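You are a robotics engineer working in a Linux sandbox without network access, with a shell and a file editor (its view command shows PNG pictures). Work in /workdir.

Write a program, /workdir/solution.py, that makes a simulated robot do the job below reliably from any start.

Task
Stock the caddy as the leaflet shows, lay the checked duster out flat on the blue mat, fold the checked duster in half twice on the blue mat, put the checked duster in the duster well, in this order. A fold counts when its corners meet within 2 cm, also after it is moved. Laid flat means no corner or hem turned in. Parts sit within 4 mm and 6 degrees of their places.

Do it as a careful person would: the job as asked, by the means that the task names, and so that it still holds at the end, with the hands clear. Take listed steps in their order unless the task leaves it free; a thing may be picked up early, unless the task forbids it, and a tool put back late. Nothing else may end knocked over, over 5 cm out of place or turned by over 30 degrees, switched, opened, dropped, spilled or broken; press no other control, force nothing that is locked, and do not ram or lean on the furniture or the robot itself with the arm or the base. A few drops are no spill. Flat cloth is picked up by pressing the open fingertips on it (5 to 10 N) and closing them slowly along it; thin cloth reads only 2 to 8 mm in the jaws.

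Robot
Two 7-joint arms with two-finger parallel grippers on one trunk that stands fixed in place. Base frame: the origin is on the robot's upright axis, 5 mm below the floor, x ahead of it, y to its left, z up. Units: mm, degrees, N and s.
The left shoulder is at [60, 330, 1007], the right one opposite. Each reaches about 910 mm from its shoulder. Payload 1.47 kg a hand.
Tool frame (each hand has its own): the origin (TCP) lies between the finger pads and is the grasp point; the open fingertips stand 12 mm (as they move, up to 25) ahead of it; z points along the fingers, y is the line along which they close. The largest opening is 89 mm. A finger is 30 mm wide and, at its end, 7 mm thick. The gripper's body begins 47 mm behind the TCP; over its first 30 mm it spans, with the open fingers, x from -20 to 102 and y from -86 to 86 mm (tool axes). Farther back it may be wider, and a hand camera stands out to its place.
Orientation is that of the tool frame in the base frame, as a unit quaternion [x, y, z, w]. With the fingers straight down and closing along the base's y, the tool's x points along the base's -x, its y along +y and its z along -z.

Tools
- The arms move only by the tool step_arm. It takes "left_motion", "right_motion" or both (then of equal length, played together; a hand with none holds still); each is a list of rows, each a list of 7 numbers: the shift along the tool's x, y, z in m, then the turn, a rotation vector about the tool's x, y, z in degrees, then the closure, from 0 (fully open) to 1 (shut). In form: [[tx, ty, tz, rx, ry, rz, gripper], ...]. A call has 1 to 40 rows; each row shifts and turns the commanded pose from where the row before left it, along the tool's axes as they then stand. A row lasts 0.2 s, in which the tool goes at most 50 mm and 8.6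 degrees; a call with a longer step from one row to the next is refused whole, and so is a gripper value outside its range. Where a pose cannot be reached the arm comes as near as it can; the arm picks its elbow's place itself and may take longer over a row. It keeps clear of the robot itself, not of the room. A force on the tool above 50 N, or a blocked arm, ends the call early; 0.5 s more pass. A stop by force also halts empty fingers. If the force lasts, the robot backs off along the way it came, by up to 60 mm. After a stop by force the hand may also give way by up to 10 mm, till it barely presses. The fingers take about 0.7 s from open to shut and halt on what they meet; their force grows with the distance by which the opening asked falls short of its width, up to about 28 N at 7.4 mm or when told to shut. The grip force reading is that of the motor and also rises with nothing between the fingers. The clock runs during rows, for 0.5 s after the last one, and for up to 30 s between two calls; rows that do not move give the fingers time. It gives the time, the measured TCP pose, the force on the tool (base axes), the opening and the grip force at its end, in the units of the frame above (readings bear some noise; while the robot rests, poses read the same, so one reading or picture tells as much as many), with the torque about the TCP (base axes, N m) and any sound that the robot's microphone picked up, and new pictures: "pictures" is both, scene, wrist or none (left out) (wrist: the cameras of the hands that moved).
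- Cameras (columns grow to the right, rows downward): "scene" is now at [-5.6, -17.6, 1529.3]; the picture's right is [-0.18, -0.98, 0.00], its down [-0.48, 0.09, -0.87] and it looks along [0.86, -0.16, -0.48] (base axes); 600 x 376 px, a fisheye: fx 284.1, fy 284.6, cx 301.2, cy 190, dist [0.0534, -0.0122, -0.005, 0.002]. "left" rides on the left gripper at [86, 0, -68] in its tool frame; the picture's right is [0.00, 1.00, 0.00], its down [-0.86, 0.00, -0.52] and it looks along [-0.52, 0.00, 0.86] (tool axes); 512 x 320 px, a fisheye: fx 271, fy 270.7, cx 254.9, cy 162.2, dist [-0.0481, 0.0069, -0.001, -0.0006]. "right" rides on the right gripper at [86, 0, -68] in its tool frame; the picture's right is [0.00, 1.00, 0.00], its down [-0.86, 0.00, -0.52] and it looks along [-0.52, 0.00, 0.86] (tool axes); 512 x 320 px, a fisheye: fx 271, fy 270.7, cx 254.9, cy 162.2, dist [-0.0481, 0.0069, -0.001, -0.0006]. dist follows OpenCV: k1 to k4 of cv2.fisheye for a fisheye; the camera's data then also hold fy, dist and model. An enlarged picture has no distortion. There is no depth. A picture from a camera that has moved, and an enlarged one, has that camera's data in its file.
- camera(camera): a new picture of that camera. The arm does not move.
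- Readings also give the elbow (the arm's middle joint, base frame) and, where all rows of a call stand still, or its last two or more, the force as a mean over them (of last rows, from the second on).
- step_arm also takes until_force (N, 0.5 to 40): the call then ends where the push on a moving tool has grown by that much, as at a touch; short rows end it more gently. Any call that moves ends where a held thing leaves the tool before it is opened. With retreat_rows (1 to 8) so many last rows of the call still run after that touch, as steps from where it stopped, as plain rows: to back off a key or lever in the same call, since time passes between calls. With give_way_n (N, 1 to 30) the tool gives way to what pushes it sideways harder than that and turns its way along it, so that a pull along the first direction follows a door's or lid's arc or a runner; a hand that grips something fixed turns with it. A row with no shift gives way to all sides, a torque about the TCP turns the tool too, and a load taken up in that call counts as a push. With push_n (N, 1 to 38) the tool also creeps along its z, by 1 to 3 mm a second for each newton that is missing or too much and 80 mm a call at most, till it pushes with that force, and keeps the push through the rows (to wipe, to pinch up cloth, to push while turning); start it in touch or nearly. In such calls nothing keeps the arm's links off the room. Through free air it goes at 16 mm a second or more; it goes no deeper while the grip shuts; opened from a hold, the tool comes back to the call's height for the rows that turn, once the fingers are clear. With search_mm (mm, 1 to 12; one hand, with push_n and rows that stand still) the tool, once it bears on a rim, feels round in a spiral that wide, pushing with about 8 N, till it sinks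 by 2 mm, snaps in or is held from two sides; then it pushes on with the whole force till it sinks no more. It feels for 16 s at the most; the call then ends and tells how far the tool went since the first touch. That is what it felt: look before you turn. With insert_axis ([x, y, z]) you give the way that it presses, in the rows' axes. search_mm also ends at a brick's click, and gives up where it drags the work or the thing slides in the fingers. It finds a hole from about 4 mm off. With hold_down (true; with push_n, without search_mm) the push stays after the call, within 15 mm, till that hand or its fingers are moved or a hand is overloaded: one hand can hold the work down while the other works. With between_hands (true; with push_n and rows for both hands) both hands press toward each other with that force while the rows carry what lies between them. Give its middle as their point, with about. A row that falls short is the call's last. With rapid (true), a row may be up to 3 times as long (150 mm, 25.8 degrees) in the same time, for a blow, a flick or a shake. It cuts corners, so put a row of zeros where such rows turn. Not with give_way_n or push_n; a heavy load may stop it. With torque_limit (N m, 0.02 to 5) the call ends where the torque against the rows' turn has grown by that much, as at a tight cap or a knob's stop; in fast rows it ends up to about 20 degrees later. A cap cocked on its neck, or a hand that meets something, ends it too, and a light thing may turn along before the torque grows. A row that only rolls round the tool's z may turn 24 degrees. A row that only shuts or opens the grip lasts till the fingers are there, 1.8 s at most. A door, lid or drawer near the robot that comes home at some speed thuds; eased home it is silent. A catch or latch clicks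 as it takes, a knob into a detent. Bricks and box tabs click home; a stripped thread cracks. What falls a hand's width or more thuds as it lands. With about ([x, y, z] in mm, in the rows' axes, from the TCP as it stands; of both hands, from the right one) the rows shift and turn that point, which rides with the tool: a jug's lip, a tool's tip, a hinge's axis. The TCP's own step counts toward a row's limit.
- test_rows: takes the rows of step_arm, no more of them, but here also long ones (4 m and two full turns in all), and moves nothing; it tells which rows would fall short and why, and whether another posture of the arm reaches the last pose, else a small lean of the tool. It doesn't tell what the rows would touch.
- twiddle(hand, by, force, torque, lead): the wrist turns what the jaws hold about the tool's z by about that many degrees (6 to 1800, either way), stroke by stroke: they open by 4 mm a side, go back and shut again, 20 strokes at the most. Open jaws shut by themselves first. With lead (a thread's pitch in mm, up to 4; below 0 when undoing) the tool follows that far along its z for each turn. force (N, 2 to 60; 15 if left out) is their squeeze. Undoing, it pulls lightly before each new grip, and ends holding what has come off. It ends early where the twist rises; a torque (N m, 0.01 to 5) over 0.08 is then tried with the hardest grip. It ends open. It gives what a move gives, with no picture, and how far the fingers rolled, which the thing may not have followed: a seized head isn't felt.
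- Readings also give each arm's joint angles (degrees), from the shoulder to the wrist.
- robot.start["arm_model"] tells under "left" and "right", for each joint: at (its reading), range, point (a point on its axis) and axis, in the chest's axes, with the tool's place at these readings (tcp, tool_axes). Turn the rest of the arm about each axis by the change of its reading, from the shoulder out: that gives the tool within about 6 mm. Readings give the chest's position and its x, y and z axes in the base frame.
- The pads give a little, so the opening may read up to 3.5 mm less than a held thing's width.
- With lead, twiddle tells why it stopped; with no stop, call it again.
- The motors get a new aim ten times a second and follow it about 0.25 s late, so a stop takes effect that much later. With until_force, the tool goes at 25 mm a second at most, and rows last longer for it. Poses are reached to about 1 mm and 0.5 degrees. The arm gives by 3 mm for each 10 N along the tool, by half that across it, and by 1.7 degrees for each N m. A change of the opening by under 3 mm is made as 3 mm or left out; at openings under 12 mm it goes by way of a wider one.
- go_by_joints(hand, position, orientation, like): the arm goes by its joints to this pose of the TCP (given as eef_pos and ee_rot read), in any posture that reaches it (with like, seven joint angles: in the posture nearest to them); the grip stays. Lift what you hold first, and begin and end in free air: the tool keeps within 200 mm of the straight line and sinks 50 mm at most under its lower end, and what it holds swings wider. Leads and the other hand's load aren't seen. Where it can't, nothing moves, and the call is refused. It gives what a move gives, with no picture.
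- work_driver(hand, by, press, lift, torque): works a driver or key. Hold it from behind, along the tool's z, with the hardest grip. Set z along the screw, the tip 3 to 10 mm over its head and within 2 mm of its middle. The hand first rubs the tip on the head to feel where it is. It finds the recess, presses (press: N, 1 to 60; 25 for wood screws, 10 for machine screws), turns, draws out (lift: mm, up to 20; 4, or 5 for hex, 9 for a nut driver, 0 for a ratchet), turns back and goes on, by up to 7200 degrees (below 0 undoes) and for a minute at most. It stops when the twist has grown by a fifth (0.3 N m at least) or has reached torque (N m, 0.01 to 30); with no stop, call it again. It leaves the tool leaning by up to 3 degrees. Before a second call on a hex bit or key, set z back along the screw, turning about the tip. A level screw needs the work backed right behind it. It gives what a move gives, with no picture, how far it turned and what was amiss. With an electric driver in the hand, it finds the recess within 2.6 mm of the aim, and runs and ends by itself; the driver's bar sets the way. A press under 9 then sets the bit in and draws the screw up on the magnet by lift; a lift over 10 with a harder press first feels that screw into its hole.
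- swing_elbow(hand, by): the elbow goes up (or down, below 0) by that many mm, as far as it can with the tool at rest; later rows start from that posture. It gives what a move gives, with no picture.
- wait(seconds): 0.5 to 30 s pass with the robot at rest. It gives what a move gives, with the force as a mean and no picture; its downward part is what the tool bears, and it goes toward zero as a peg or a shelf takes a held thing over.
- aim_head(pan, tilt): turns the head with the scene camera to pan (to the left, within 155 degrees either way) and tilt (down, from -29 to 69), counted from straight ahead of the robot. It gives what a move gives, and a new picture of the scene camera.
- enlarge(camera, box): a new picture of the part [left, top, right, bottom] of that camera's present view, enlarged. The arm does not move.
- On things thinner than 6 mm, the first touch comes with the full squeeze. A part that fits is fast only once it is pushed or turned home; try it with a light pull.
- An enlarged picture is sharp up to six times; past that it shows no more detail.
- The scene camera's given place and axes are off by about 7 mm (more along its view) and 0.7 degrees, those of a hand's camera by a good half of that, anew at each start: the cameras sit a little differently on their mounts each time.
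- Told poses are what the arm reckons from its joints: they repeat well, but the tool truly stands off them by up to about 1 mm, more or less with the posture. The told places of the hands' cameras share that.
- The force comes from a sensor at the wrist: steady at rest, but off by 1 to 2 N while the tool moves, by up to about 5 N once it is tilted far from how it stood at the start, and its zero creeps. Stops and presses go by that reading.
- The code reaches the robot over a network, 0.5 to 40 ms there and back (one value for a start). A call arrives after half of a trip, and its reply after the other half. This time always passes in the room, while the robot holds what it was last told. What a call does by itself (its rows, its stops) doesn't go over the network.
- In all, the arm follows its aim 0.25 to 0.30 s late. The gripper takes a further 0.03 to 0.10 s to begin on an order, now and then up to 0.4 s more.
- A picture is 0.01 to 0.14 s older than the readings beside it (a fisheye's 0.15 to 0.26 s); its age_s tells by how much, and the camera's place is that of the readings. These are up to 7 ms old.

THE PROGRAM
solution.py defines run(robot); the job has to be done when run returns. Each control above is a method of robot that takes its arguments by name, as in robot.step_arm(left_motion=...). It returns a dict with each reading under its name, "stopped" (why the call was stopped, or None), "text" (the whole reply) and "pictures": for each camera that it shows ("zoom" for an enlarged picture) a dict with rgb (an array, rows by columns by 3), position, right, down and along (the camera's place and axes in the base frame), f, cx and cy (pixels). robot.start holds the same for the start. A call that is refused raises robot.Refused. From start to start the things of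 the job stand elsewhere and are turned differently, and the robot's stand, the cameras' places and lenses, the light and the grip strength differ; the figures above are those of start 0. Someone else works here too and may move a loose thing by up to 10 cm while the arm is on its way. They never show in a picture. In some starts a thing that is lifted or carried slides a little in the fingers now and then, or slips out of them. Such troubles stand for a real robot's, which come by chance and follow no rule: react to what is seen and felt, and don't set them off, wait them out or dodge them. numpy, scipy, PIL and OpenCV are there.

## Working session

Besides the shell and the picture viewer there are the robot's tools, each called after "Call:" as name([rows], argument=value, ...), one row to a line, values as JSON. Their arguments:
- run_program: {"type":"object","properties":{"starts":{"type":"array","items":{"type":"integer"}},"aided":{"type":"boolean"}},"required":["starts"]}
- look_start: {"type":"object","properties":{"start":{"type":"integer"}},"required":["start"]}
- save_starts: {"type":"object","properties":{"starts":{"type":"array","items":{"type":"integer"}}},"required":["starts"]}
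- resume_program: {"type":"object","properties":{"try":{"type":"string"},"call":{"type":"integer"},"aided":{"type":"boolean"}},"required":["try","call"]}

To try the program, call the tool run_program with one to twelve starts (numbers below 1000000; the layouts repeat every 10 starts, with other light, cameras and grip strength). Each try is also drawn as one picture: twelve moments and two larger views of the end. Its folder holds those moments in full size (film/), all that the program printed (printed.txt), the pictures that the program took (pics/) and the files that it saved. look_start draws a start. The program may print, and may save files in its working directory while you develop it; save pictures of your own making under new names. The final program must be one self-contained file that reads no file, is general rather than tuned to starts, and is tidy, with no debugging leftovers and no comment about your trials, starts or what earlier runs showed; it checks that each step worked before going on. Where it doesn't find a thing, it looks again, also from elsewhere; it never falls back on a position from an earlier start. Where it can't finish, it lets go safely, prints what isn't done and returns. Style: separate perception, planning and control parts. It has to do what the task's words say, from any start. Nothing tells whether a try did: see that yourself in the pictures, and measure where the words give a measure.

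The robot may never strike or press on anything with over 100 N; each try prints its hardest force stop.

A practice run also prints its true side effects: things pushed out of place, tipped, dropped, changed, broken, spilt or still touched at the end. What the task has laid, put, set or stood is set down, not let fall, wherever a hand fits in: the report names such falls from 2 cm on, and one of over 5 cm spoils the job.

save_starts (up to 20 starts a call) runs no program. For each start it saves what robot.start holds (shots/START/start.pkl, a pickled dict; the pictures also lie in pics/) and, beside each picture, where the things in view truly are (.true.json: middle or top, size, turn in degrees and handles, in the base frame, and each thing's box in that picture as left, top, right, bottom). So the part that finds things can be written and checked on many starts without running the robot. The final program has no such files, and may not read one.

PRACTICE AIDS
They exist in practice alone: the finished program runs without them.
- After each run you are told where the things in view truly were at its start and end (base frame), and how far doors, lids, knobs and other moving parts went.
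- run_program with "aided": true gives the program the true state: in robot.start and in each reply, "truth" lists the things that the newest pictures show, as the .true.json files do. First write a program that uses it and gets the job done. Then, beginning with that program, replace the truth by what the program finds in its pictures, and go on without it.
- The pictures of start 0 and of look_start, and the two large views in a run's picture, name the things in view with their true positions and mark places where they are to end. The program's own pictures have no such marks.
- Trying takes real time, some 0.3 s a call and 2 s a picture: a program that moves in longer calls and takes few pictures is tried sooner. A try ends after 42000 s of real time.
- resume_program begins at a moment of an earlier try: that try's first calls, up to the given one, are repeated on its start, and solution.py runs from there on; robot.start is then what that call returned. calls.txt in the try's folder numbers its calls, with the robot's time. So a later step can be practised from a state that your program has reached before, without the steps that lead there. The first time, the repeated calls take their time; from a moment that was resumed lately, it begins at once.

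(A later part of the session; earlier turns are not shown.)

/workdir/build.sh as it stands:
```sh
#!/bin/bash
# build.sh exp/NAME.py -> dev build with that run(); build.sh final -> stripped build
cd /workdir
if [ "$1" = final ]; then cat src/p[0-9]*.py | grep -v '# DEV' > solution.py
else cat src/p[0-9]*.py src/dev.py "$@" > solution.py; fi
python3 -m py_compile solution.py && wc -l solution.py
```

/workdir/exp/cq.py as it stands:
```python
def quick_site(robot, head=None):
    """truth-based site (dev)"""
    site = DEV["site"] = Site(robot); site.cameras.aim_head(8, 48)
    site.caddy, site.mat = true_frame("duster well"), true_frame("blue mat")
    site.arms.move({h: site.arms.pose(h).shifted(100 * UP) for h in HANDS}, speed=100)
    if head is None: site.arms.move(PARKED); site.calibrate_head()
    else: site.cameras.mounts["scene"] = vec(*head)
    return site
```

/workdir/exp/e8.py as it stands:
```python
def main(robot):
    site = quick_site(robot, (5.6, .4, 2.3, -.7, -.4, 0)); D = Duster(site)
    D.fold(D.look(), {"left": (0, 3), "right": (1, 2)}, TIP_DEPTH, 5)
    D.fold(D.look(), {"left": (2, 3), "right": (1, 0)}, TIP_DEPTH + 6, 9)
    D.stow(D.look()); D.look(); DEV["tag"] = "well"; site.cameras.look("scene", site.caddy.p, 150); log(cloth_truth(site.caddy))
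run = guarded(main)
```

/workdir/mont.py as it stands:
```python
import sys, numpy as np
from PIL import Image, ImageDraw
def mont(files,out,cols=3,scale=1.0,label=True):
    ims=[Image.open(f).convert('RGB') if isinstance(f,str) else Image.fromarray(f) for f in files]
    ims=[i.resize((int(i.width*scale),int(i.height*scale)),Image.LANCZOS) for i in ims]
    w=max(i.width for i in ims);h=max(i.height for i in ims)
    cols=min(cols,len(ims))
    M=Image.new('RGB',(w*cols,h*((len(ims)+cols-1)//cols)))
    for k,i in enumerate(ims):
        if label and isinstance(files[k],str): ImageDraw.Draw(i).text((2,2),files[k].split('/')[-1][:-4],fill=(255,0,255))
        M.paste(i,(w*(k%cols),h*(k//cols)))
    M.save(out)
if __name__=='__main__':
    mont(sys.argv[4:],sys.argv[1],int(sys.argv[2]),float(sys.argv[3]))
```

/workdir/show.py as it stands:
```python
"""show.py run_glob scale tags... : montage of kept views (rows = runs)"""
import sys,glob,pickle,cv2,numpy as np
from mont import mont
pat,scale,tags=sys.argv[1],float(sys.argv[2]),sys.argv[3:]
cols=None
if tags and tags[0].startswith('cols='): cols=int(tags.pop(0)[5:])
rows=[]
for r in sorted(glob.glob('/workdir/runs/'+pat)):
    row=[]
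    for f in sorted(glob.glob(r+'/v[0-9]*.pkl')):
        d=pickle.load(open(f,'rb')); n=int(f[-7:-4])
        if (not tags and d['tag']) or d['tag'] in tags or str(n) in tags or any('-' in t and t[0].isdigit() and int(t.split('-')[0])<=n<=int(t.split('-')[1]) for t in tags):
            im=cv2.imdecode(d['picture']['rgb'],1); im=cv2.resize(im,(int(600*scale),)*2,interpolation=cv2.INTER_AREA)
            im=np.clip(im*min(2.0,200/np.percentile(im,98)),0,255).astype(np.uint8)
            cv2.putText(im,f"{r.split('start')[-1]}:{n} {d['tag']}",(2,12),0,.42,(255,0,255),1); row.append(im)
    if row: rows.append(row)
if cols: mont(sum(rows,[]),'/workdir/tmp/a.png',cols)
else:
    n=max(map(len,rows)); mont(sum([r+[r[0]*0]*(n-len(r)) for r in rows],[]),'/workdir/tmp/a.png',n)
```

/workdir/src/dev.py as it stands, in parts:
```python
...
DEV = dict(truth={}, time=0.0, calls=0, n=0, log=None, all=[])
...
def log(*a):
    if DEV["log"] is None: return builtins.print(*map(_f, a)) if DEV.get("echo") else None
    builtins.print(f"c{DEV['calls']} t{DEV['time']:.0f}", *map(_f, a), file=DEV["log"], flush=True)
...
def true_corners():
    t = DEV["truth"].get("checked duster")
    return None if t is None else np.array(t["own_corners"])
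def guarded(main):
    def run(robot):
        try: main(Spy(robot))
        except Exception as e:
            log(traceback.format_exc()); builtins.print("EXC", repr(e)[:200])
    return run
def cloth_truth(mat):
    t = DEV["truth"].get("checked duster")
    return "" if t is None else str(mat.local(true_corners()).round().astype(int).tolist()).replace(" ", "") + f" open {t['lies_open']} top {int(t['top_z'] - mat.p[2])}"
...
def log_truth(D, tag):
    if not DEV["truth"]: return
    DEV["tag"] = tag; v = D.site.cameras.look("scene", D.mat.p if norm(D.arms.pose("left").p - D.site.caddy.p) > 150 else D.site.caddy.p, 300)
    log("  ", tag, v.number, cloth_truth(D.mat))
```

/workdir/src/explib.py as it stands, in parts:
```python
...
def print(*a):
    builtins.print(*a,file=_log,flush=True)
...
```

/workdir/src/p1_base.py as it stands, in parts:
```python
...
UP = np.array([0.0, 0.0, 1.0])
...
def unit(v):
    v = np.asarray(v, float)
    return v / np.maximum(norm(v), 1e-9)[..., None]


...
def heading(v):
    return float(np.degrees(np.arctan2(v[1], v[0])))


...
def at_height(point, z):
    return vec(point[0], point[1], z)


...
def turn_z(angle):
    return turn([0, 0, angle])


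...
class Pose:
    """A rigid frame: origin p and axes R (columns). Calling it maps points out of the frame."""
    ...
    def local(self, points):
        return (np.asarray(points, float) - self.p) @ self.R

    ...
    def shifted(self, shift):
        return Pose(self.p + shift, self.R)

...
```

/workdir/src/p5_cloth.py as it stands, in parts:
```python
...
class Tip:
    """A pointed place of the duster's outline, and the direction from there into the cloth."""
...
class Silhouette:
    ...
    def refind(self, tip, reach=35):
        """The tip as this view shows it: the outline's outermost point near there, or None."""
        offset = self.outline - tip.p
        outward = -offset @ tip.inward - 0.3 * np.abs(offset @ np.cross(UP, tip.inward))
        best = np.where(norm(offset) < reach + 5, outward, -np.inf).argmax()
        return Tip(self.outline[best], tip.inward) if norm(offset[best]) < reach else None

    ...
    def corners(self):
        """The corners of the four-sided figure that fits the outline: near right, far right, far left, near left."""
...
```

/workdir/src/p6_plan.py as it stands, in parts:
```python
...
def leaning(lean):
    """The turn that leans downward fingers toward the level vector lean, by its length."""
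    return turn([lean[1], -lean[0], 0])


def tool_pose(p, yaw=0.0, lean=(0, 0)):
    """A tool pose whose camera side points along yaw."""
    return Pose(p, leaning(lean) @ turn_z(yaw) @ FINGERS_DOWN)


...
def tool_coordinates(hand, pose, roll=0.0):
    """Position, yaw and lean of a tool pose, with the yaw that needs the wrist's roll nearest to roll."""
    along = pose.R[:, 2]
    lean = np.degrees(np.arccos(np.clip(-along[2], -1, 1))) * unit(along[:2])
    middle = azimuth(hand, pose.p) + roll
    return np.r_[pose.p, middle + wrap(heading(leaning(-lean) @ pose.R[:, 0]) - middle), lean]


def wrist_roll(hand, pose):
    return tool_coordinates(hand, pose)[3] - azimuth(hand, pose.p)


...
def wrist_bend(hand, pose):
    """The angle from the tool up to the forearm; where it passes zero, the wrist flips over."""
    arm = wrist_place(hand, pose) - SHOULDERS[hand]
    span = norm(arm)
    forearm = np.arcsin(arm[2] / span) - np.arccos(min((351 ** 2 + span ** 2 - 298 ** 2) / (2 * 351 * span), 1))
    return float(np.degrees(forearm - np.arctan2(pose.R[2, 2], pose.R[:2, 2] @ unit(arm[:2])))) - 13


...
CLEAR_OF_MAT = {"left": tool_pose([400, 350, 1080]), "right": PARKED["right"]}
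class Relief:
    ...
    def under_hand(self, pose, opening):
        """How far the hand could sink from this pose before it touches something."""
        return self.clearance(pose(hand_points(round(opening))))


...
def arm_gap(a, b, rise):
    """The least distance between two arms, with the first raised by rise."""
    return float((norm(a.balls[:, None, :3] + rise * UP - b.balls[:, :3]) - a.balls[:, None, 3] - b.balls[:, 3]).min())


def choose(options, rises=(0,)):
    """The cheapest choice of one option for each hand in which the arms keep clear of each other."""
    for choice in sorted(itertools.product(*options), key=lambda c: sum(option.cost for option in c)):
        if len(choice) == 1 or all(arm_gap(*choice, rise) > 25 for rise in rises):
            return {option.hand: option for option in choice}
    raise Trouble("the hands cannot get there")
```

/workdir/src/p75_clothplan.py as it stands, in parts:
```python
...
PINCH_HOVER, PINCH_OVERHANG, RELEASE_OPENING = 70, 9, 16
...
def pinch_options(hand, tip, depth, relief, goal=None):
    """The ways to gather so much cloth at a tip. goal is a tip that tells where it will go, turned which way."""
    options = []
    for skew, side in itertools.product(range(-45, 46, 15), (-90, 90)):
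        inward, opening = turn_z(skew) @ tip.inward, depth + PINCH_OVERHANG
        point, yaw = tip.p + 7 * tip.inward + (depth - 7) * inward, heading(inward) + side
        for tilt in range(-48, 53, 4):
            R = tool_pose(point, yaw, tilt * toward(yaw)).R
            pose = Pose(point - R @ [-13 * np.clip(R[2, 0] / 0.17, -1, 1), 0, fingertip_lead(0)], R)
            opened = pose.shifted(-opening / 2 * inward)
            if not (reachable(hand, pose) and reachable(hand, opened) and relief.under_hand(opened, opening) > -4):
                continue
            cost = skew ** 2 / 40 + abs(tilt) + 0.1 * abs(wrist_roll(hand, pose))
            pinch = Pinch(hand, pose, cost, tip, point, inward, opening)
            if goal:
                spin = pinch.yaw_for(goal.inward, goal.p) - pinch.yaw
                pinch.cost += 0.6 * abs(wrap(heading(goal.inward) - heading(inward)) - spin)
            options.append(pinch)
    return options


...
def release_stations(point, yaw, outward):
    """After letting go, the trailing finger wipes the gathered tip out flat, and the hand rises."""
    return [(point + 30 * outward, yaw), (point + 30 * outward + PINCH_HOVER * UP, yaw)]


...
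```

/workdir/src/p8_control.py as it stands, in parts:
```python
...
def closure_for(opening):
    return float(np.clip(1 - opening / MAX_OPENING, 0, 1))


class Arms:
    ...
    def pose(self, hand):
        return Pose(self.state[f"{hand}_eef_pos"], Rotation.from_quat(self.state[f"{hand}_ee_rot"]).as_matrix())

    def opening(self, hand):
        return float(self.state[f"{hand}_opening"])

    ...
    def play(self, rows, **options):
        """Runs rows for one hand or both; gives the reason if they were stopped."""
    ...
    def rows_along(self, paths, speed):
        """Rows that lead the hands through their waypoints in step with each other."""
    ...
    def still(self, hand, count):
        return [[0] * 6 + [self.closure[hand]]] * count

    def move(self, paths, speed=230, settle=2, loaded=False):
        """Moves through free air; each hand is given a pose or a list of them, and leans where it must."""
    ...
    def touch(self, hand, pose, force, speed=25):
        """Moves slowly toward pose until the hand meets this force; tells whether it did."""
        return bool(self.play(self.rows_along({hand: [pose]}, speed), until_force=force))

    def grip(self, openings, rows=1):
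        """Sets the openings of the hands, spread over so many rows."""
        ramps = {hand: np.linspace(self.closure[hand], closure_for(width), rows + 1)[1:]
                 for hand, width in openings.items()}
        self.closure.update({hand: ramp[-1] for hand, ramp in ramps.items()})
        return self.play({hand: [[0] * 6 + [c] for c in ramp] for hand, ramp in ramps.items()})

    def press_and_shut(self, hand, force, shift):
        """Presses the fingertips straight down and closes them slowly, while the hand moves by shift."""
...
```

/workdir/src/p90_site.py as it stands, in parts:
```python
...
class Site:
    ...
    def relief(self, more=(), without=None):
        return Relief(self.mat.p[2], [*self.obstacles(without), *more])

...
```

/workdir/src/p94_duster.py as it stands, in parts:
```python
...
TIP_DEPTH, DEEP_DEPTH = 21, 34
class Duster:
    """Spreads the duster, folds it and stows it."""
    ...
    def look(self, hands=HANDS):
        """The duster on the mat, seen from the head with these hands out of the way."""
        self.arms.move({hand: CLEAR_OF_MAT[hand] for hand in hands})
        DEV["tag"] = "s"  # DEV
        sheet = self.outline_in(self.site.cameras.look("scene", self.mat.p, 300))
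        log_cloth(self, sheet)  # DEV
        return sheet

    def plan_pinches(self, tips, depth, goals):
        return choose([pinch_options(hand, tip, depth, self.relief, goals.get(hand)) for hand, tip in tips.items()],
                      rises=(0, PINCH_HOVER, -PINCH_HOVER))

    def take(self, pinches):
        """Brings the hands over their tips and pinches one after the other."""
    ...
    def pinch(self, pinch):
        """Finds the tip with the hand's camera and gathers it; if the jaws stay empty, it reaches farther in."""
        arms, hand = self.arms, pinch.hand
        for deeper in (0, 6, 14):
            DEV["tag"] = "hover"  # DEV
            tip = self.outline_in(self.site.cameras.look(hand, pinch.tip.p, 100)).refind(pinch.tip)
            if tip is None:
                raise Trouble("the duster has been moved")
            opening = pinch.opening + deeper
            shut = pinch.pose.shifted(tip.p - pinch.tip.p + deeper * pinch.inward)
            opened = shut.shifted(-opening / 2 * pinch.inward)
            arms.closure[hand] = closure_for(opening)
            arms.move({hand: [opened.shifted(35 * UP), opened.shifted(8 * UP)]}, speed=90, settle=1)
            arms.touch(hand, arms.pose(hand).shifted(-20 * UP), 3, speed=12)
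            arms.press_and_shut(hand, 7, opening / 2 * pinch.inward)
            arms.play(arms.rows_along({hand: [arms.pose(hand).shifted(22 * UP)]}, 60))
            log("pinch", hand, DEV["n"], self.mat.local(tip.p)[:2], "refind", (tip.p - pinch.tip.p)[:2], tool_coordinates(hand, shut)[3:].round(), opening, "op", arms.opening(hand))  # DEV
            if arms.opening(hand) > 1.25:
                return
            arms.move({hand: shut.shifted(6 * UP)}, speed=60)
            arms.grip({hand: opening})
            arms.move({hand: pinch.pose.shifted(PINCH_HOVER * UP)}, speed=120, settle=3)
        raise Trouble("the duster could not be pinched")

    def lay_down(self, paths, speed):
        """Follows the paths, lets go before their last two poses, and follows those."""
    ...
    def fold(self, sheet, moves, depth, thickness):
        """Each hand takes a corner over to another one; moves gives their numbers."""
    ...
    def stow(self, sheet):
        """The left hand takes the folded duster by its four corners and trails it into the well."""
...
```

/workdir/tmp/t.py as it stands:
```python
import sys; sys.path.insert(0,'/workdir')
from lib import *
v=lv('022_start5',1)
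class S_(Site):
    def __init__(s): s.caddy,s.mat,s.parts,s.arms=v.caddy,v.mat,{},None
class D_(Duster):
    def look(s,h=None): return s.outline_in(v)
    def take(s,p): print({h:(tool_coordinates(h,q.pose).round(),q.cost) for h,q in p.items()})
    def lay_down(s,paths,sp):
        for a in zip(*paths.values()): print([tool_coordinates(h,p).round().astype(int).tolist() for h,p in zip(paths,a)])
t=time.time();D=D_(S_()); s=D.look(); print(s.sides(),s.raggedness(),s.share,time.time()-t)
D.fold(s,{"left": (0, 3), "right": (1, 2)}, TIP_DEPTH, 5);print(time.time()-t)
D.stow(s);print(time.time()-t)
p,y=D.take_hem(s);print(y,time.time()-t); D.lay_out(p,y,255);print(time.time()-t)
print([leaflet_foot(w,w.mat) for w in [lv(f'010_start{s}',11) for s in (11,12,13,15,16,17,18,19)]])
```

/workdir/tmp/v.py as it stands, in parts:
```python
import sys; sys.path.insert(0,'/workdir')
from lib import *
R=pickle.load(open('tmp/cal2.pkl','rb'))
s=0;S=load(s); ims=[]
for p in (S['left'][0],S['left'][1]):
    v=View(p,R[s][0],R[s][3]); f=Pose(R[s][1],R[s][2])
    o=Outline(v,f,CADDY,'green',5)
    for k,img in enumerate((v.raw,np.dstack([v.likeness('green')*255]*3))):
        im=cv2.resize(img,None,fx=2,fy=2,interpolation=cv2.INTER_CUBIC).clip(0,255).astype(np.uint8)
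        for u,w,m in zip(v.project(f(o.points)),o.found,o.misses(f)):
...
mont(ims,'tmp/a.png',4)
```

```bash
cd /workdir && head -12 tmp/t.py | grep -v "^D.fold" > tmp/t2.py && cat >> tmp/t2.py <<'E'
c=s.corners
L=pinch_options('left',c[0],21,D.relief); R=pinch_options('right',c[1],21,D.relief); print(len(L),len(R))
p=tool_pose(c[0].p+25*UP); print(D.relief.under_hand(p,30), wrist_bend('right',p), c[0])
for l in sorted(L,key=lambda o:o.cost)[:12]:
    r=min(R,key=lambda o:o.cost); print(tool_coordinates('left',l.pose),tool_coordinates('right',r.pose)[3:],[round(arm_gap(l,r,k)) for k in (0,70,-70)])
E
python3 tmp/t2.py
```

```text
foot 180.00 112 114.41
[292.   285.97 280.1  289.29] 11.251088403071646 1.012206832871653 0.0572361946105957
27 25
1.0 32.98094405940465 Tip(p=array([ 552.82, -299.35,  739.  ]), inward=array([0.55, 0.83, 0.  ]))
[ 565.86 -282.8   767.13  -33.58   20.    -13.27] [57.59 15.01 23.64] [-6, -30, 38]
[ 564.22 -281.71  767.18  -33.58   23.33  -15.49] [57.59 15.01 23.64] [9, -30, 52]
[ 568.32 -285.54  767.13  -48.58   15.88  -18.  ] [57.59 15.01 23.64] [9, -27, 44]
[ 562.58 -280.63  767.09  -33.58   26.66  -17.7 ] [57.59 15.01 23.64] [25, -26, 68]
[ 567.02 -284.06  767.18  -48.58   18.52  -21.  ] [57.59 15.01 23.64] [24, -28, 62]
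[ 560.91 -280.17  767.18  -18.58   26.54   -8.92] [57.59 15.01 23.64] [-6, -28, 42]
[ 560.95 -279.55  766.87  -33.58   29.99  -19.91] [57.59 15.01 23.64] [38, -21, 84]
[ 565.72 -282.59  767.09  -48.58   21.17  -24.  ] [57.59 15.01 23.64] [37, -26, 79]
[ 559.04 -279.54  767.09  -18.58   30.33  -10.2 ] [57.59 15.01 23.64] [8, -24, 57]
[ 564.42 -281.13  766.87  -48.58   23.82  -27.  ] [57.59 15.01 23.64] [38, -22, 96]
[ 557.19 -278.92  766.87  -18.58   34.12  -11.47] [57.59 15.01 23.64] [20, -18, 73]
[ 569.99 -288.82  767.13  -63.58   10.68  -21.49] [57.59 15.01 23.64] [17, -21, 45]
```

```bash
cd /workdir && sed -i 's/rises=(0, PINCH_HOVER, -PINCH_HOVER))/rises=(0, -PINCH_HOVER))/' src/p94_duster.py && sed -i 's/arm_gap(\*choice, rise) > 25/arm_gap(*choice, rise) > 20/' src/p6_plan.py && python3 tmp/t.py && ./build.sh exp/cq.py exp/e8.py
```

```text
foot 180.00 112 114.41
[292.   285.97 280.1  289.29] 11.251088403071646 1.012206832871653 0.05201363563537598
{'left': (array([ 570., -272.,  767.,  -34.,   27.,  -18.]), np.float64(33.61604467611255)), 'right': (array([ 825., -210.,  767.,   58.,   17.,   27.]), np.float64(36.865590297175864))}
[[571, -236, 823, -20, 15, -26], [823, -175, 818, 44, 14, 12]]
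[[558, -162, 868, 16, 12, -21], [809, -116, 868, 8, 18, 15]]
[[547, -110, 862, 43, 9, -16], [801, -81, 863, -19, 17, 6]]
[[533, -52, 812, 56, 6, -10], [787, -25, 814, -33, 17, 6]]
[[529, -27, 789, 56, 3, -5], [780, -1, 793, -33, 18, 15]]
[[527, -15, 771, 56, 3, -5], [777, 10, 776, -33, 18, 15]]
[[502, 2, 771, 56, 3, -5], [792, 34, 777, -33, 23, 19]]
[[502, 2, 841, 56, 3, -5], [792, 34, 847, -33, 23, 19]]
0.4390449523925781
{'left': (array([531., -35., 764.,  56.,   0.,   0.]), np.float64(9.391932619114176))}
[[556, -52, 854, 56, 0, 0]]
[[610, -88, 1017, 50, 9, -8]]
[[766, 247, 1019, 50, 11, -4]]
[[766, 247, 959, 50, 11, -4]]
[[665, 333, 817, 50, 6, -2]]
[[651, 346, 788, 50, 0, 0]]
[[628, 365, 788, 50, 0, 0]]
[[628, 365, 858, 50, 0, 0]]
0.7525532245635986
   pair [[106. 154.] [-187.  124.]] 3.46 0.11
   pair [[-187.  124.] [106. 154.]] 3.46 0.34
   pair [[-151. -156.] [ 138. -104.]] 3.44 0.19
   pair [[-187.  124.] [-151. -156.]] 3.39 -0.05
   pair [[106. 154.] [ 138. -104.]] 2.89 0.05
{'left': (array([ 524.,  -29.,  764., -120.,    0.,    0.]), np.float64(8.222880501139711)), 'right': (array([ 577., -272.,  764.,  146.,    0.,    0.]), np.float64(13.987374098983672))}
{'left': np.float64(-40.00000000000001), 'right': np.float64(49.999999999999964)} 1.5472097396850586
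[[443, -49, 1059, -40, 0, 0], [464, -298, 1059, 50, 0, 0]]
[[443, -49, 964, -40, 0, 0], [464, -298, 964, 50, 0, 0]]
[[542, -41, 854, -40, 0, 0], [564, -290, 854, 50, 0, 0]]
[[738, -23, 792, -40, 18, 0], [767, -272, 786, 50, 0, 0]]
[[775, -19, 775, -40, 24, 0], [802, -268, 772, 50, 12, 0]]
[[795, 7, 774, -40, 23, -8], [823, -288, 774, 50, 18, 0]]
[[795, 7, 844, -40, 23, -8], [823, -288, 844, 50, 18, 0]]
1.9246315956115723
[np.float64(147.0), np.float64(175.0), np.float64(179.0), np.float64(176.0), np.float64(190.0), np.float64(190.0), np.float64(121.0), np.float64(190.0)]
1574 solution.py
```

Call:
resume_program(try="015_start5", call=134, aided=true)

```text
start 5: the program ran to its end; ended at 359 s after 38 calls; force stops 0; side effects: chalk cloth is still touched; picture: runs/023_start5/film.png
truly, at the start (base frame, mm): chalk carton middle [503.0, 570.0, 793.0], turned -85.0 degrees; chalk carton middle [510.0, 482.0, 793.0], turned -85.0 degrees; chalk carton middle [518.0, 395.0, 793.0], turned -85.0 degrees; chalk carton middle [525.0, 307.0, 793.0], turned -85.0 degrees; board rubber middle [534.0, 188.0, 768.0], turned 5.0 degrees; chalk holder middle [691.0, 150.0, 802.0], turned -85.0 degrees; checked duster middle [763.0, -131.0, 754.0], its own corners [[708.0, -100.0, 740.0], [682.0, -174.0, 755.0], [863.0, -171.0, 740.0], [773.0, -61.0, 740.0]], 29% lying open; blue mat top [700.0, -124.0, 739.0], turned -85.0 degrees; duster well top [698.0, 306.0, 755.0], turned -85.0 degrees; caddy kit board middle [645.0, 373.0, 757.0], turned -85.0 degrees; blackboard caddy middle [693.0, 377.0, 768.0], turned -85.0 degrees
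truly, at the end (base frame, mm): chalk carton middle [503.0, 570.0, 793.0], turned -85.0 degrees; chalk carton middle [510.0, 482.0, 793.0], turned -85.0 degrees; chalk carton middle [518.0, 395.0, 793.0], turned -85.0 degrees; chalk carton middle [525.0, 307.0, 793.0], turned -85.0 degrees; board rubber middle [534.0, 188.0, 768.0], turned 5.0 degrees; chalk holder middle [691.0, 150.0, 802.0], turned -85.0 degrees; checked duster middle [634.0, -32.0, 745.0], its own corners [[485.0, -6.0, 740.0], [492.0, 10.0, 758.0], [732.0, 30.0, 772.0], [743.0, 27.0, 767.0]], 48% lying open; blue mat top [700.0, -124.0, 739.0], turned -85.0 degrees; duster well top [698.0, 306.0, 755.0], turned -85.0 degrees; blackboard set leaflet middle [977.0, -27.0, 872.0], turned -90.0 degrees; blackboard caddy middle [693.0, 377.0, 768.0], turned -85.0 degrees; caddy kit board middle [645.0, 373.0, 757.0], turned -85.0 degrees; school t-shirt middle [937.0, 341.0, 774.0], its own corners (two of the hem, then the upper outer ends) [[856.0, 339.0, 741.0], [930.0, 363.0, 740.0], [961.0, 244.0, 740.0], [871.0, 409.0, 742.0]], the middle of its top edge [1033.0, 296.0, 741.0], 17% lying open
EXC Trouble('the duster has been moved')
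```

```bash
cd /workdir; cat runs/023_start5/log.txt | cut -c1-300 | head -40; python3 show.py '023*' .5 cols=6
```

```text
c6 t303 LOOK 1 share 1.01 [292 286 280 289] rag 11 | [[-187,129,1],[-159,-152,1],[120,-103,3],[84,160,13]] open 0.94 top 14
c6 t303 foot 180.00 112 114.41
c8 t304 LOOK 2 share 1.01 [292 286 280 289] rag 11 | [[-187,129,1],[-159,-152,1],[120,-103,3],[84,160,13]] open 0.94 top 14
c9 t309    off right [ 825.3 -209.7  837.1   57.6   17.2   27. ] 4.55 0.33 17.22 [-11.40 62.90 28.70 56.70 2.10 46.20 -60.30] []
c14 t317 pinch left 3 [-157.1 -157.2] refind [-2.5 -3.9] [-34.  27. -18.] 30 op 1.90
c19 t324 pinch right 4 [ 119.8 -105.9] refind [-15.6   0.1] [58. 17. 27.] 30 op 2.40
c21 t330    down 5 [[-190,124,1],[-170,101,4],[78,145,12],[75,163,14]] open 0.44 top 34
c30 t345    off right [ 330. -560. 1100.    0.    0.    0.] 4.82 0.41 200.38 [-6.90 -26.20 -25.00 116.60 -10.80 87.70 -29.20] []
c31 t345 LOOK 8 share 0.51 [297 139 282 151] rag 19 | [[-206,136,1],[-199,151,20],[64,159,25],[68,166,13]] open 0.49 top 25
c37 t359 pinch left 9 [ 77.2 163.4] refind [-10.9  -1.2] [-32.  20. -13.] 36 op 2.70
c38 t359 Traceback (most recent call last):
  File "solution.py", line 1548, in run
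    try: main(Spy(robot))
         ~~~~^^^^^^^^^^^^
  File "solution.py", line 1572, in main
    D.fold(D.look(), {"left": (2, 3), "right": (1, 0)}, TIP_DEPTH + 6, 9)
    ~~~~~~^^^^^^^^^^^^^^^^^^^^^^^^^^^^^^^^^^^^^^^^^^^^^^^^^^^^^^^^^^^^^^^
  File "solution.py", line 1487, in fold
    self.take(pinches)
    ~~~~~~~~~^^^^^^^^^
  File "solution.py", line 1361, in take
    self.pinch(pinch)
    ~~~~~~~~~~^^^^^^^
  File "solution.py", line 1370, in pinch
    raise Trouble("the duster has been moved")
<run_path>.Trouble: the duster has been moved
```

View /workdir/tmp/a.png

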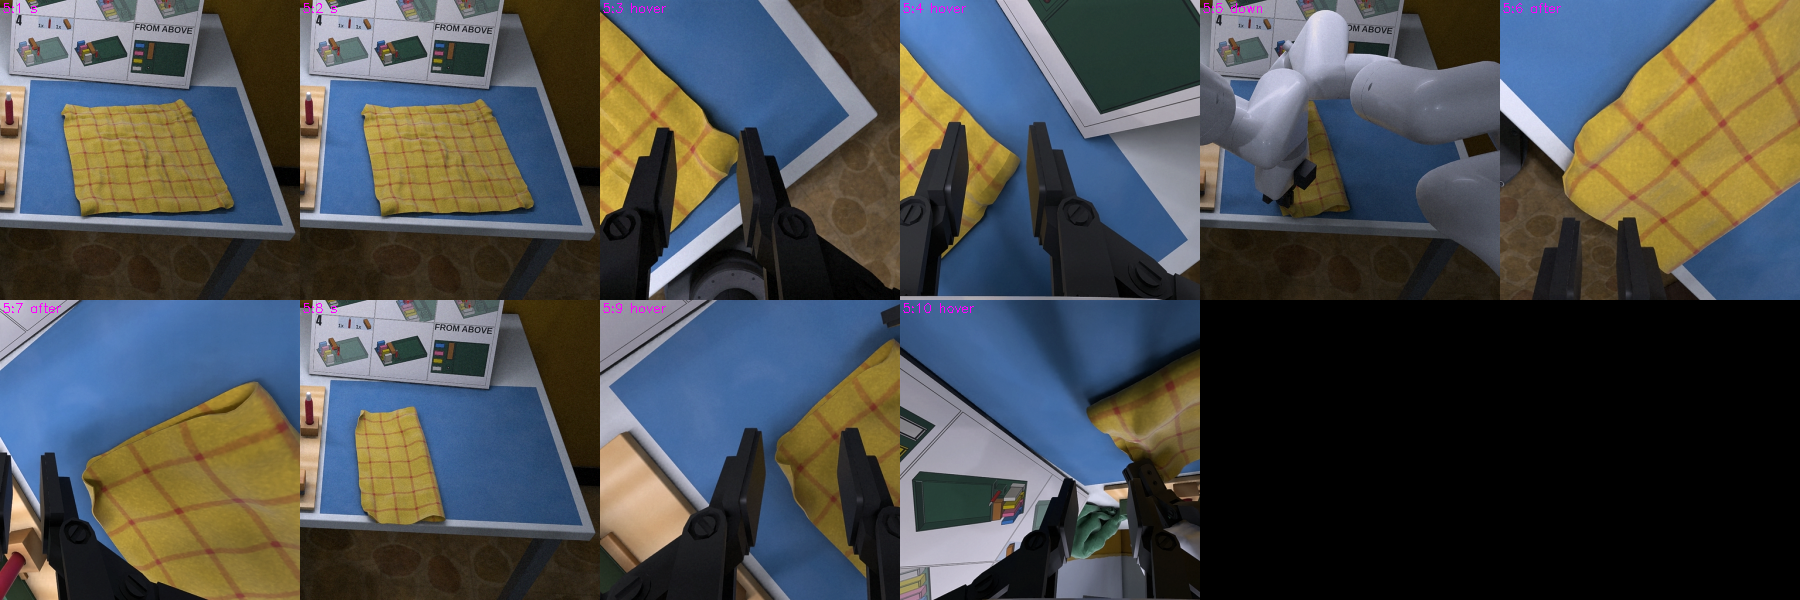

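```bash
cd /workdir && python3 - <<'E'
s=open('/workdir/src/p75_clothplan.py').read()
s=s.replace("range(-48, 53, 4)","range(-16, 53, 4)")
s=s.replace("return [(point + 30 * outward, yaw), (point + 30 * outward + PINCH_HOVER * UP, yaw)]","return [(point + 8 * outward + 25 * UP, yaw), (point + 8 * outward + PINCH_HOVER * UP, yaw)]")
open('/workdir/src/p75_clothplan.py','w').write(s)
s=open('/workdir/src/p94_duster.py').read()
s=s.replace("shifted(22 * UP)","shifted(16 * UP)")
open('/workdir/src/p94_duster.py','w').write(s)
E
cat > exp/e8.py <<'E'
def pat(D, hand, p, inward):
    A = D.arms; pin = choose([pinch_options(hand, Tip(at_height(p, D.mat.p[2]), inward), 0, D.relief)])[hand]
    A.closure[hand] = 1
    A.move({hand: [pin.pose.shifted(190 * UP), pin.pose.shifted(70 * UP)]}); DEV["tag"] = "before"; D.site.cameras.look(hand, p, 50)
    A.move({hand: [pin.pose.shifted(32 * UP + 16 * inward), pin.pose.shifted(12 * UP - 4 * inward)]}, speed=50)
    A.touch(hand, pin.pose.shifted(-8 * UP - 4 * inward), 5, 12); log_truth(D, "pressed")
    A.play(A.rows_along({hand: [pin.pose.shifted(70 * UP)]}, 80)); A.move({hand: pin.pose.shifted(70 * UP)})
    DEV["tag"] = "patted"; D.site.cameras.look(hand, p, 50); log(cloth_truth(D.mat))
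    A.move({hand: pin.pose.shifted(190 * UP)})
def tidy(D, hand, tip, depth):
    pins = D.plan_pinches({hand: tip}, depth, {}); D.take(pins); A = D.arms; log_truth(D, "pinched")
    P = A.pose(hand); P = Pose(at_height(P.p, pins[hand].pose.p[2] + 4), P.R)
    D.lay_down({hand: [P, P.shifted(25 * UP), P.shifted(70 * UP)]}, 60)
def main(robot):
    site = quick_site(robot, (5.6, .4, 2.3, -.7, -.4, 0)); D = Duster(site)
    D.fold(D.look(), {"left": (0, 3), "right": (1, 2)}, TIP_DEPTH, 5)
    S = D.look(); pat(D, "right", true_corners()[2], S.corners[2].inward)
    S = D.look(); tidy(D, "left", S.refind(S.corners[3]), 27)
    D.fold(D.look(), {"left": (2, 3), "right": (1, 0)}, TIP_DEPTH + 6, 9)
    D.stow(D.look()); D.look(); DEV["tag"] = "well"; site.cameras.look("scene", site.caddy.p, 150); log(cloth_truth(site.caddy))
run = guarded(main)
E
./build.sh exp/cq.py exp/e8.py
```

```text
1589 solution.py
```

Call:
resume_program(try="015_start5", call=134, aided=true)

```text
start 5: the program ran to its end; ended at 473 s after 108 calls; force stops 0; side effects: none; picture: runs/024_start5/film.png
truly, at the start (base frame, mm): chalk carton middle [503.0, 570.0, 793.0], turned -85.0 degrees; chalk carton middle [510.0, 482.0, 793.0], turned -85.0 degrees; chalk carton middle [518.0, 395.0, 793.0], turned -85.0 degrees; chalk carton middle [525.0, 307.0, 793.0], turned -85.0 degrees; board rubber middle [534.0, 188.0, 768.0], turned 5.0 degrees; chalk holder middle [691.0, 150.0, 802.0], turned -85.0 degrees; checked duster middle [763.0, -131.0, 754.0], its own corners [[708.0, -100.0, 740.0], [682.0, -174.0, 755.0], [863.0, -171.0, 740.0], [773.0, -61.0, 740.0]], 29% lying open; blue mat top [700.0, -124.0, 739.0], turned -85.0 degrees; duster well top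 [698.0, 306.0, 755.0], turned -85.0 degrees; caddy kit board middle [645.0, 373.0, 757.0], turned -85.0 degrees; blackboard caddy middle [693.0, 377.0, 768.0], turned -85.0 degrees
truly, at the end (base frame, mm): chalk carton middle [503.0, 570.0, 793.0], turned -85.0 degrees; chalk carton middle [510.0, 482.0, 793.0], turned -85.0 degrees; chalk carton middle [518.0, 395.0, 793.0], turned -85.0 degrees; chalk carton middle [525.0, 307.0, 793.0], turned -85.0 degrees; board rubber middle [534.0, 188.0, 768.0], turned 5.0 degrees; chalk holder middle [691.0, 150.0, 802.0], turned -85.0 degrees; checked duster middle [740.0, 200.0, 771.0], its own corners [[722.0, 123.0, 752.0], [654.0, 355.0, 770.0], [682.0, 187.0, 777.0], [756.0, 107.0, 740.0]], 38% lying open; blue mat top [700.0, -124.0, 739.0], turned -85.0 degrees; duster well top [698.0, 306.0, 755.0], turned -85.0 degrees; caddy kit board middle [645.0, 373.0, 757.0], turned -85.0 degrees; blackboard caddy middle [693.0, 377.0, 768.0], turned -85.0 degrees
```

```bash
cd /workdir; cat runs/024_start5/log.txt | cut -c1-200 | head -50; python3 show.py '024*' .42 cols=7 3-40
```

```text
c6 t303 LOOK 1 share 1.01 [292 286 280 289] rag 11 | [[-187,129,1],[-159,-152,1],[120,-103,3],[84,161,13]] open 0.94 top 14
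c6 t303 foot 180.00 112 114.41
c8 t304 LOOK 2 share 1.01 [292 286 280 289] rag 11 | [[-187,129,1],[-159,-152,1],[120,-103,3],[84,161,13]] open 0.94 top 14
c14 t317 pinch left 3 [-157.2 -156.2] refind [-2.7 -2.9] [-34.  27. -18.] 30 op 1.90
c19 t324 pinch right 4 [ 120.7 -104.1] refind [-14.8   1.9] [58. 17. 27.] 30 op 2.40
c21 t330    down 5 [[-186,131,1],[-165,105,8],[81,144,12],[83,171,12]] open 0.44 top 33
c29 t337    off right [777.4  18.3 955.7 -32.6  20.2  16.3] 3.32 0.30 0.94 [24.60 56.20 -0.80 43.80 8.90 55.00 53.50] []
c30 t342    off right [ 330. -560. 1100.    0.    0.    0.] 5.14 0.28 200.38 [-4.90 -28.00 -26.20 117.90 -12.10 87.60 -27.80] []
c31 t342 LOOK 8 share 0.48 [294 141 282 140] rag 20 | [[-189,123,1],[-170,111,25],[77,162,25],[80,171,13]] open 0.47 top 25
c36 t351    pressed 10 [[-189,123,1],[-170,111,25],[82,179,15],[86,180,5]] open 0.48 top 25
c39 t354 [[-189,123,1],[-170,111,25],[81,174,22],[86,177,9]] open 0.47 top 25
c42 t360 LOOK 12 share 0.49 [295 144 282 139] rag 15 | [[-189,123,1],[-170,111,25],[81,174,22],[86,177,9]] open 0.47 top 25
c48 t374 pinch left 13 [-186.8  121.2] refind [-1.7 -0.1] [-120.    0.    0.] 36 op 1.90
c49 t374    pinched 14 [[-180,116,2],[-162,109,41],[81,174,22],[86,177,9]] open 0.47 top 41
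c51 t375    down 15 [[-182,115,1],[-162,109,31],[81,174,22],[86,177,9]] open 0.47 top 31
c59 t386 LOOK 17 share 0.49 [291 143 282 142] rag 18 | [[-183,115,1],[-183,129,16],[81,174,22],[86,177,9]] open 0.48 top 22
c60 t391    off right [791.8 -55.5 835.4  62.2  22.4  42.5] 3.63 0.39 50.60 [14.10 55.90 0.40 67.80 62.30 37.80 -93.00] []
c65 t399 pinch left 18 [ 88.3 173.6] refind [-7.5 -1.7] [-13.  20.  -4.] 36 op 3.20
c70 t407 pinch right 19 [111.1  63.1] refind [-15.1   7.9] [62. 22. 42.] 36 op 2.40
c72 t413    down 20 [[-184,120,1],[-180,132,14],[-152,105,32],[-153,103,16]] open 0.24 top 36
c81 t427    off left [ 400.  350. 1080.    0.    0.    0.] 3.08 0.43 224.78 [-29.90 -29.70 20.10 124.10 9.80 83.90 -13.10] []
c82 t427 LOOK 23 share 0.26 [146 156 150 131] rag 21 | [[-185,119,1],[-182,133,12],[-158,110,41],[-155,100,22]] open 0.24 top 48
c88 t440 pinch left 24 [-188.   132.4] refind [-13.1   4.4] [46.  0.  0.] 43 op 0.00
c96 t453 pinch left 25 [-182.8  135.7] refind [-8.3  8.1] [46.  0.  0.] 49 op 1.60
c99 t463    down 26 [[43,244,13],[-4,476,39],[9,311,38],[76,225,1]] open 0.38 top 68
c107 t473 LOOK 28 share 0.06 [165  49 165  49] rag 34 | [[43,244,13],[-4,481,31],[9,311,38],[76,225,1]] open 0.38 top 66
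c108 t473 [[8,-184,-3],[-40,53,15],[-26,-117,22],[40,-203,-15]] open 0.38 top 50
```

View /workdir/tmp/a.png

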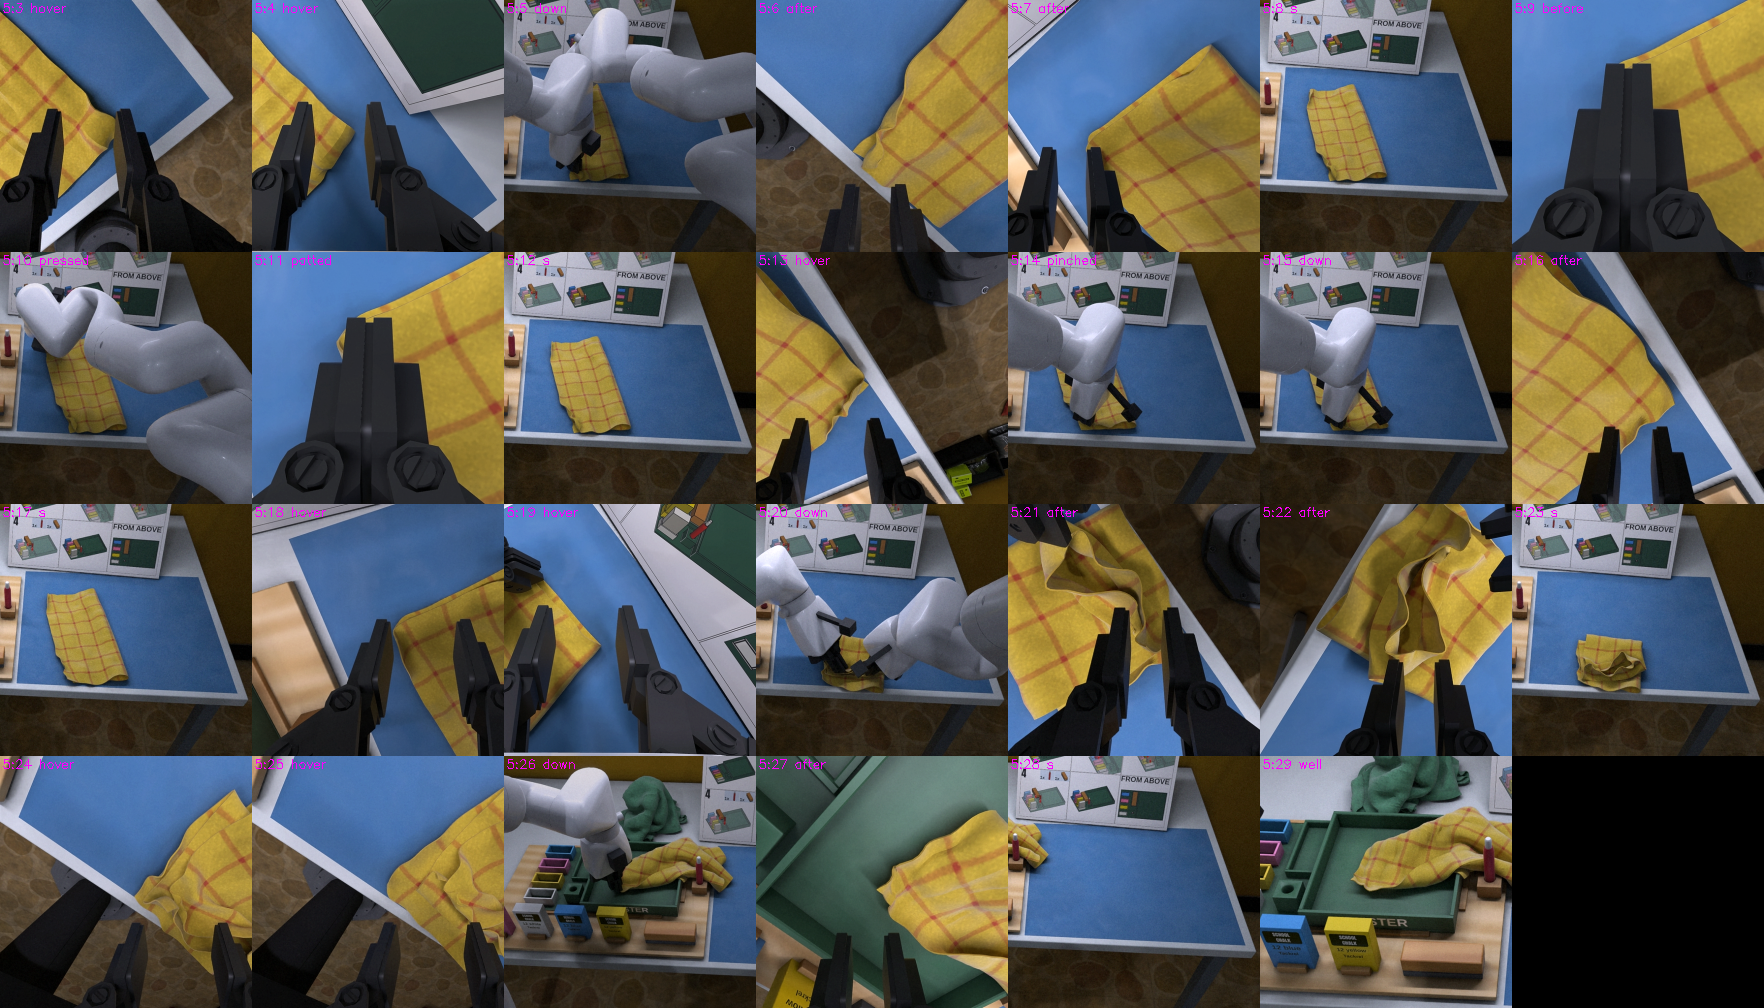

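```bash
cd /workdir
cat > exp/mini.py <<'E'
def raw_pinch(D, hand, pin, tip, shut_to=0, force=7, roll=0):
    A = D.arms; opening = pin.opening
    shut = pin.pose
    if roll:
        R = leaning(roll * pin.inward) @ shut.R; shut = Pose(pin.point - R @ shut.local(pin.point) + (opening / 2 + 8) * np.sin(np.radians(abs(roll))) * UP, R)
    opened = shut.shifted(-opening / 2 * pin.inward)
    A.closure[hand] = closure_for(opening)
    A.move({hand: [opened.shifted(150 * UP), opened.shifted(40 * UP)]}, settle=0); A.move({hand: opened.shifted(10 * UP)}, speed=80, settle=1)
    A.touch(hand, A.pose(hand).shifted(-20 * UP), 3, speed=12)
    if shut_to:
        R = A.pose(hand).R; n = int((opening - shut_to) / 3.3)
        rows = A.still(hand, 4) + [[*R.T @ pin.inward * (opening - shut_to) / 2 / n / 1000, 0, 0, 0, c] for c in np.linspace(A.closure[hand], closure_for(shut_to), n + 1)[1:]]
        A.closure[hand] = closure_for(shut_to); A.play({hand: rows + A.still(hand, 2)}, push_n=force, insert_axis=(-R[2]).tolist())
    else: A.press_and_shut(hand, force, opening / 2 * pin.inward)
    A.play(A.rows_along({hand: [A.pose(hand).shifted(16 * UP)]}, 60))
def mini(D, hand, k, depth, shut_to=0, spin=0, back=0, height=5):
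    A = D.arms; K = true_corners(); d = unit(at_height(D.middle - K[k], 0)); tip = Tip(at_height(K[k], D.mat.p[2]), d)
    opts = pinch_options(hand, tip, depth, D.relief)
    pin = choose([opts])[hand]; raw_pinch(D, hand, pin, tip, shut_to); op = A.opening(hand)
    spin *= -np.sign(wrist_roll(hand, pin.pose)); held = pin.pose.local(pin.point); path = []
    for s, z, f in ((25, 40, .2), (80, 65, .6), (135, 40, 1), (158, max(18, height), 1), (170, height, 1)):
        R = tool_pose(pin.point, pin.yaw + f * spin, -f * back * d).R; path.append(Pose(pin.point + s * d + (z + back * .2) * UP - R @ held, R))
    try: A.move({hand: path}, speed=90)
    except Trouble as e: log("lost")
    F = Pose(at_height(A.pose(hand)(held), D.mat.p[2]), turn_z(heading(d)))
    DEV["tag"] = None; D.site.cameras.look(hand, F.p, 60); before = F.local(true_corners()[k])
    A.grip({hand: 16}); A.move({hand: A.pose(hand).shifted(50 * UP)}, speed=80); A.closure[hand] = 0
    A.move({hand: tool_pose(F.p + 90 * UP, pin.yaw)})
    DEV["tag"] = f"{depth} {shut_to} {spin} {back} {height}"; D.site.cameras.look(hand, F.p, 50)
    log("MINI", hand, k, DEV["tag"], "op", op, "held", before, "after", F.local(true_corners()[k]))
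    A.move({hand: CLEAR_OF_MAT[hand]}, settle=0)
def main(robot):
    site = quick_site(robot, (5.6, .4, 2.3, -.7, -.4, 0)); D = Duster(site); D.middle = true_corners().mean(0)
    for (hand, k), t in zip((("right", 1), ("left", 0), ("right", 2)), TESTS): mini(D, hand, k, **t)
run = guarded(main)
E
echo 'TESTS=[dict(depth=10),dict(depth=15),dict(depth=21,back=35)]' > tmp/v.py; ./build.sh exp/cq.py exp/mini.py tmp/v.py
```

```text
1604 solution.py
```

Call:
resume_program(try="015_start5", call=134, aided=true)

```text
start 5: the program ran to its end; ended at 371 s after 42 calls; force stops 0; side effects: none; picture: runs/025_start5/film.png
truly, at the start (base frame, mm): chalk carton middle [503.0, 570.0, 793.0], turned -85.0 degrees; chalk carton middle [510.0, 482.0, 793.0], turned -85.0 degrees; chalk carton middle [518.0, 395.0, 793.0], turned -85.0 degrees; chalk carton middle [525.0, 307.0, 793.0], turned -85.0 degrees; board rubber middle [534.0, 188.0, 768.0], turned 5.0 degrees; chalk holder middle [691.0, 150.0, 802.0], turned -85.0 degrees; checked duster middle [763.0, -131.0, 754.0], its own corners [[708.0, -100.0, 740.0], [682.0, -174.0, 755.0], [863.0, -171.0, 740.0], [773.0, -61.0, 740.0]], 29% lying open; blue mat top [700.0, -124.0, 739.0], turned -85.0 degrees; duster well top [698.0, 306.0, 755.0], turned -85.0 degrees; caddy kit board middle [645.0, 373.0, 757.0], turned -85.0 degrees; blackboard caddy middle [693.0, 377.0, 768.0], turned -85.0 degrees
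truly, at the end (base frame, mm): chalk carton middle [503.0, 570.0, 793.0], turned -85.0 degrees; chalk carton middle [510.0, 482.0, 793.0], turned -85.0 degrees; chalk carton middle [518.0, 395.0, 793.0], turned -85.0 degrees; chalk carton middle [525.0, 307.0, 793.0], turned -85.0 degrees; board rubber middle [534.0, 188.0, 768.0], turned 5.0 degrees; chalk holder middle [691.0, 150.0, 802.0], turned -85.0 degrees; checked duster middle [658.0, -107.0, 745.0], its own corners [[507.0, -18.0, 740.0], [654.0, -135.0, 744.0], [660.0, -114.0, 757.0], [772.0, 41.0, 752.0]], 66% lying open; blue mat top [700.0, -124.0, 739.0], turned -85.0 degrees; duster well top [698.0, 306.0, 755.0], turned -85.0 degrees; caddy kit board middle [645.0, 373.0, 757.0], turned -85.0 degrees; blackboard caddy middle [693.0, 377.0, 768.0], turned -85.0 degrees
```

```bash
cd /workdir && echo 'TESTS=[dict(depth=21,spin=170),dict(depth=21,shut_to=4),dict(depth=21,height=28)]' > tmp/v.py; ./build.sh exp/cq.py exp/mini.py tmp/v.py
```

```text
1604 solution.py
```

Call:
resume_program(try="015_start5", call=134, aided=true)

```text
start 5: the program ran to its end; ended at 379 s after 42 calls; force stops 0; side effects: none; picture: runs/026_start5/film.png
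truly, at the start (base frame, mm): chalk carton middle [503.0, 570.0, 793.0], turned -85.0 degrees; chalk carton middle [510.0, 482.0, 793.0], turned -85.0 degrees; chalk carton middle [518.0, 395.0, 793.0], turned -85.0 degrees; chalk carton middle [525.0, 307.0, 793.0], turned -85.0 degrees; board rubber middle [534.0, 188.0, 768.0], turned 5.0 degrees; chalk holder middle [691.0, 150.0, 802.0], turned -85.0 degrees; checked duster middle [763.0, -131.0, 754.0], its own corners [[708.0, -100.0, 740.0], [682.0, -174.0, 755.0], [863.0, -171.0, 740.0], [773.0, -61.0, 740.0]], 29% lying open; blue mat top [700.0, -124.0, 739.0], turned -85.0 degrees; duster well top [698.0, 306.0, 755.0], turned -85.0 degrees; caddy kit board middle [645.0, 373.0, 757.0], turned -85.0 degrees; blackboard caddy middle [693.0, 377.0, 768.0], turned -85.0 degrees
truly, at the end (base frame, mm): chalk carton middle [503.0, 570.0, 793.0], turned -85.0 degrees; chalk carton middle [510.0, 482.0, 793.0], turned -85.0 degrees; chalk carton middle [518.0, 395.0, 793.0], turned -85.0 degrees; chalk carton middle [525.0, 307.0, 793.0], turned -85.0 degrees; board rubber middle [534.0, 188.0, 768.0], turned 5.0 degrees; chalk holder middle [691.0, 150.0, 802.0], turned -85.0 degrees; checked duster middle [661.0, -103.0, 746.0], its own corners [[504.0, -19.0, 742.0], [676.0, -130.0, 745.0], [672.0, -115.0, 757.0], [770.0, 38.0, 752.0]], 60% lying open; blue mat top [700.0, -124.0, 739.0], turned -85.0 degrees; duster well top [698.0, 306.0, 755.0], turned -85.0 degrees; caddy kit board middle [645.0, 373.0, 757.0], turned -85.0 degrees; blackboard caddy middle [693.0, 377.0, 768.0], turned -85.0 degrees
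```

```bash
cd /workdir; cat runs/02[56]_start5/log.txt | grep -v LOOK | cut -c1-200 | head -50; python3 show.py '02[56]*' .45 cols=6 2-40
```

```text
c6 t303 foot 180.00 112 114.41
c17 t320 MINI right 1 10 0 0.0 0 5 op 1.60 held [-0.2 -1.1 10. ] after [ 0.7 -0.5 13. ]
c29 t342 MINI left 0 15 0 0.0 0 5 op 0.00 held [-181.9   -3.1    1. ] after [-181.9   -3.1    1. ]
c41 t367 MINI right 2 21 0 -0.0 35 5 op 2.40 held [-1.3 -1.8 12. ] after [ 7.8  2.4 18. ]
c6 t303 foot 180.00 112 114.41
c17 t328 MINI right 1 21 0 170.0 0 5 op 2.70 held [ 0.8 -0.2 13. ] after [ 6.5 -7.3 11. ]
c29 t350 MINI left 0 21 4 0.0 0 5 op 4.10 held [-188.    -3.7    3. ] after [-190.8   -3.1    3. ]
c41 t375 MINI right 2 21 0 -0.0 0 28 op 2.40 held [-0.4  2.5 28. ] after [-2.7 -7.1 18. ]
```

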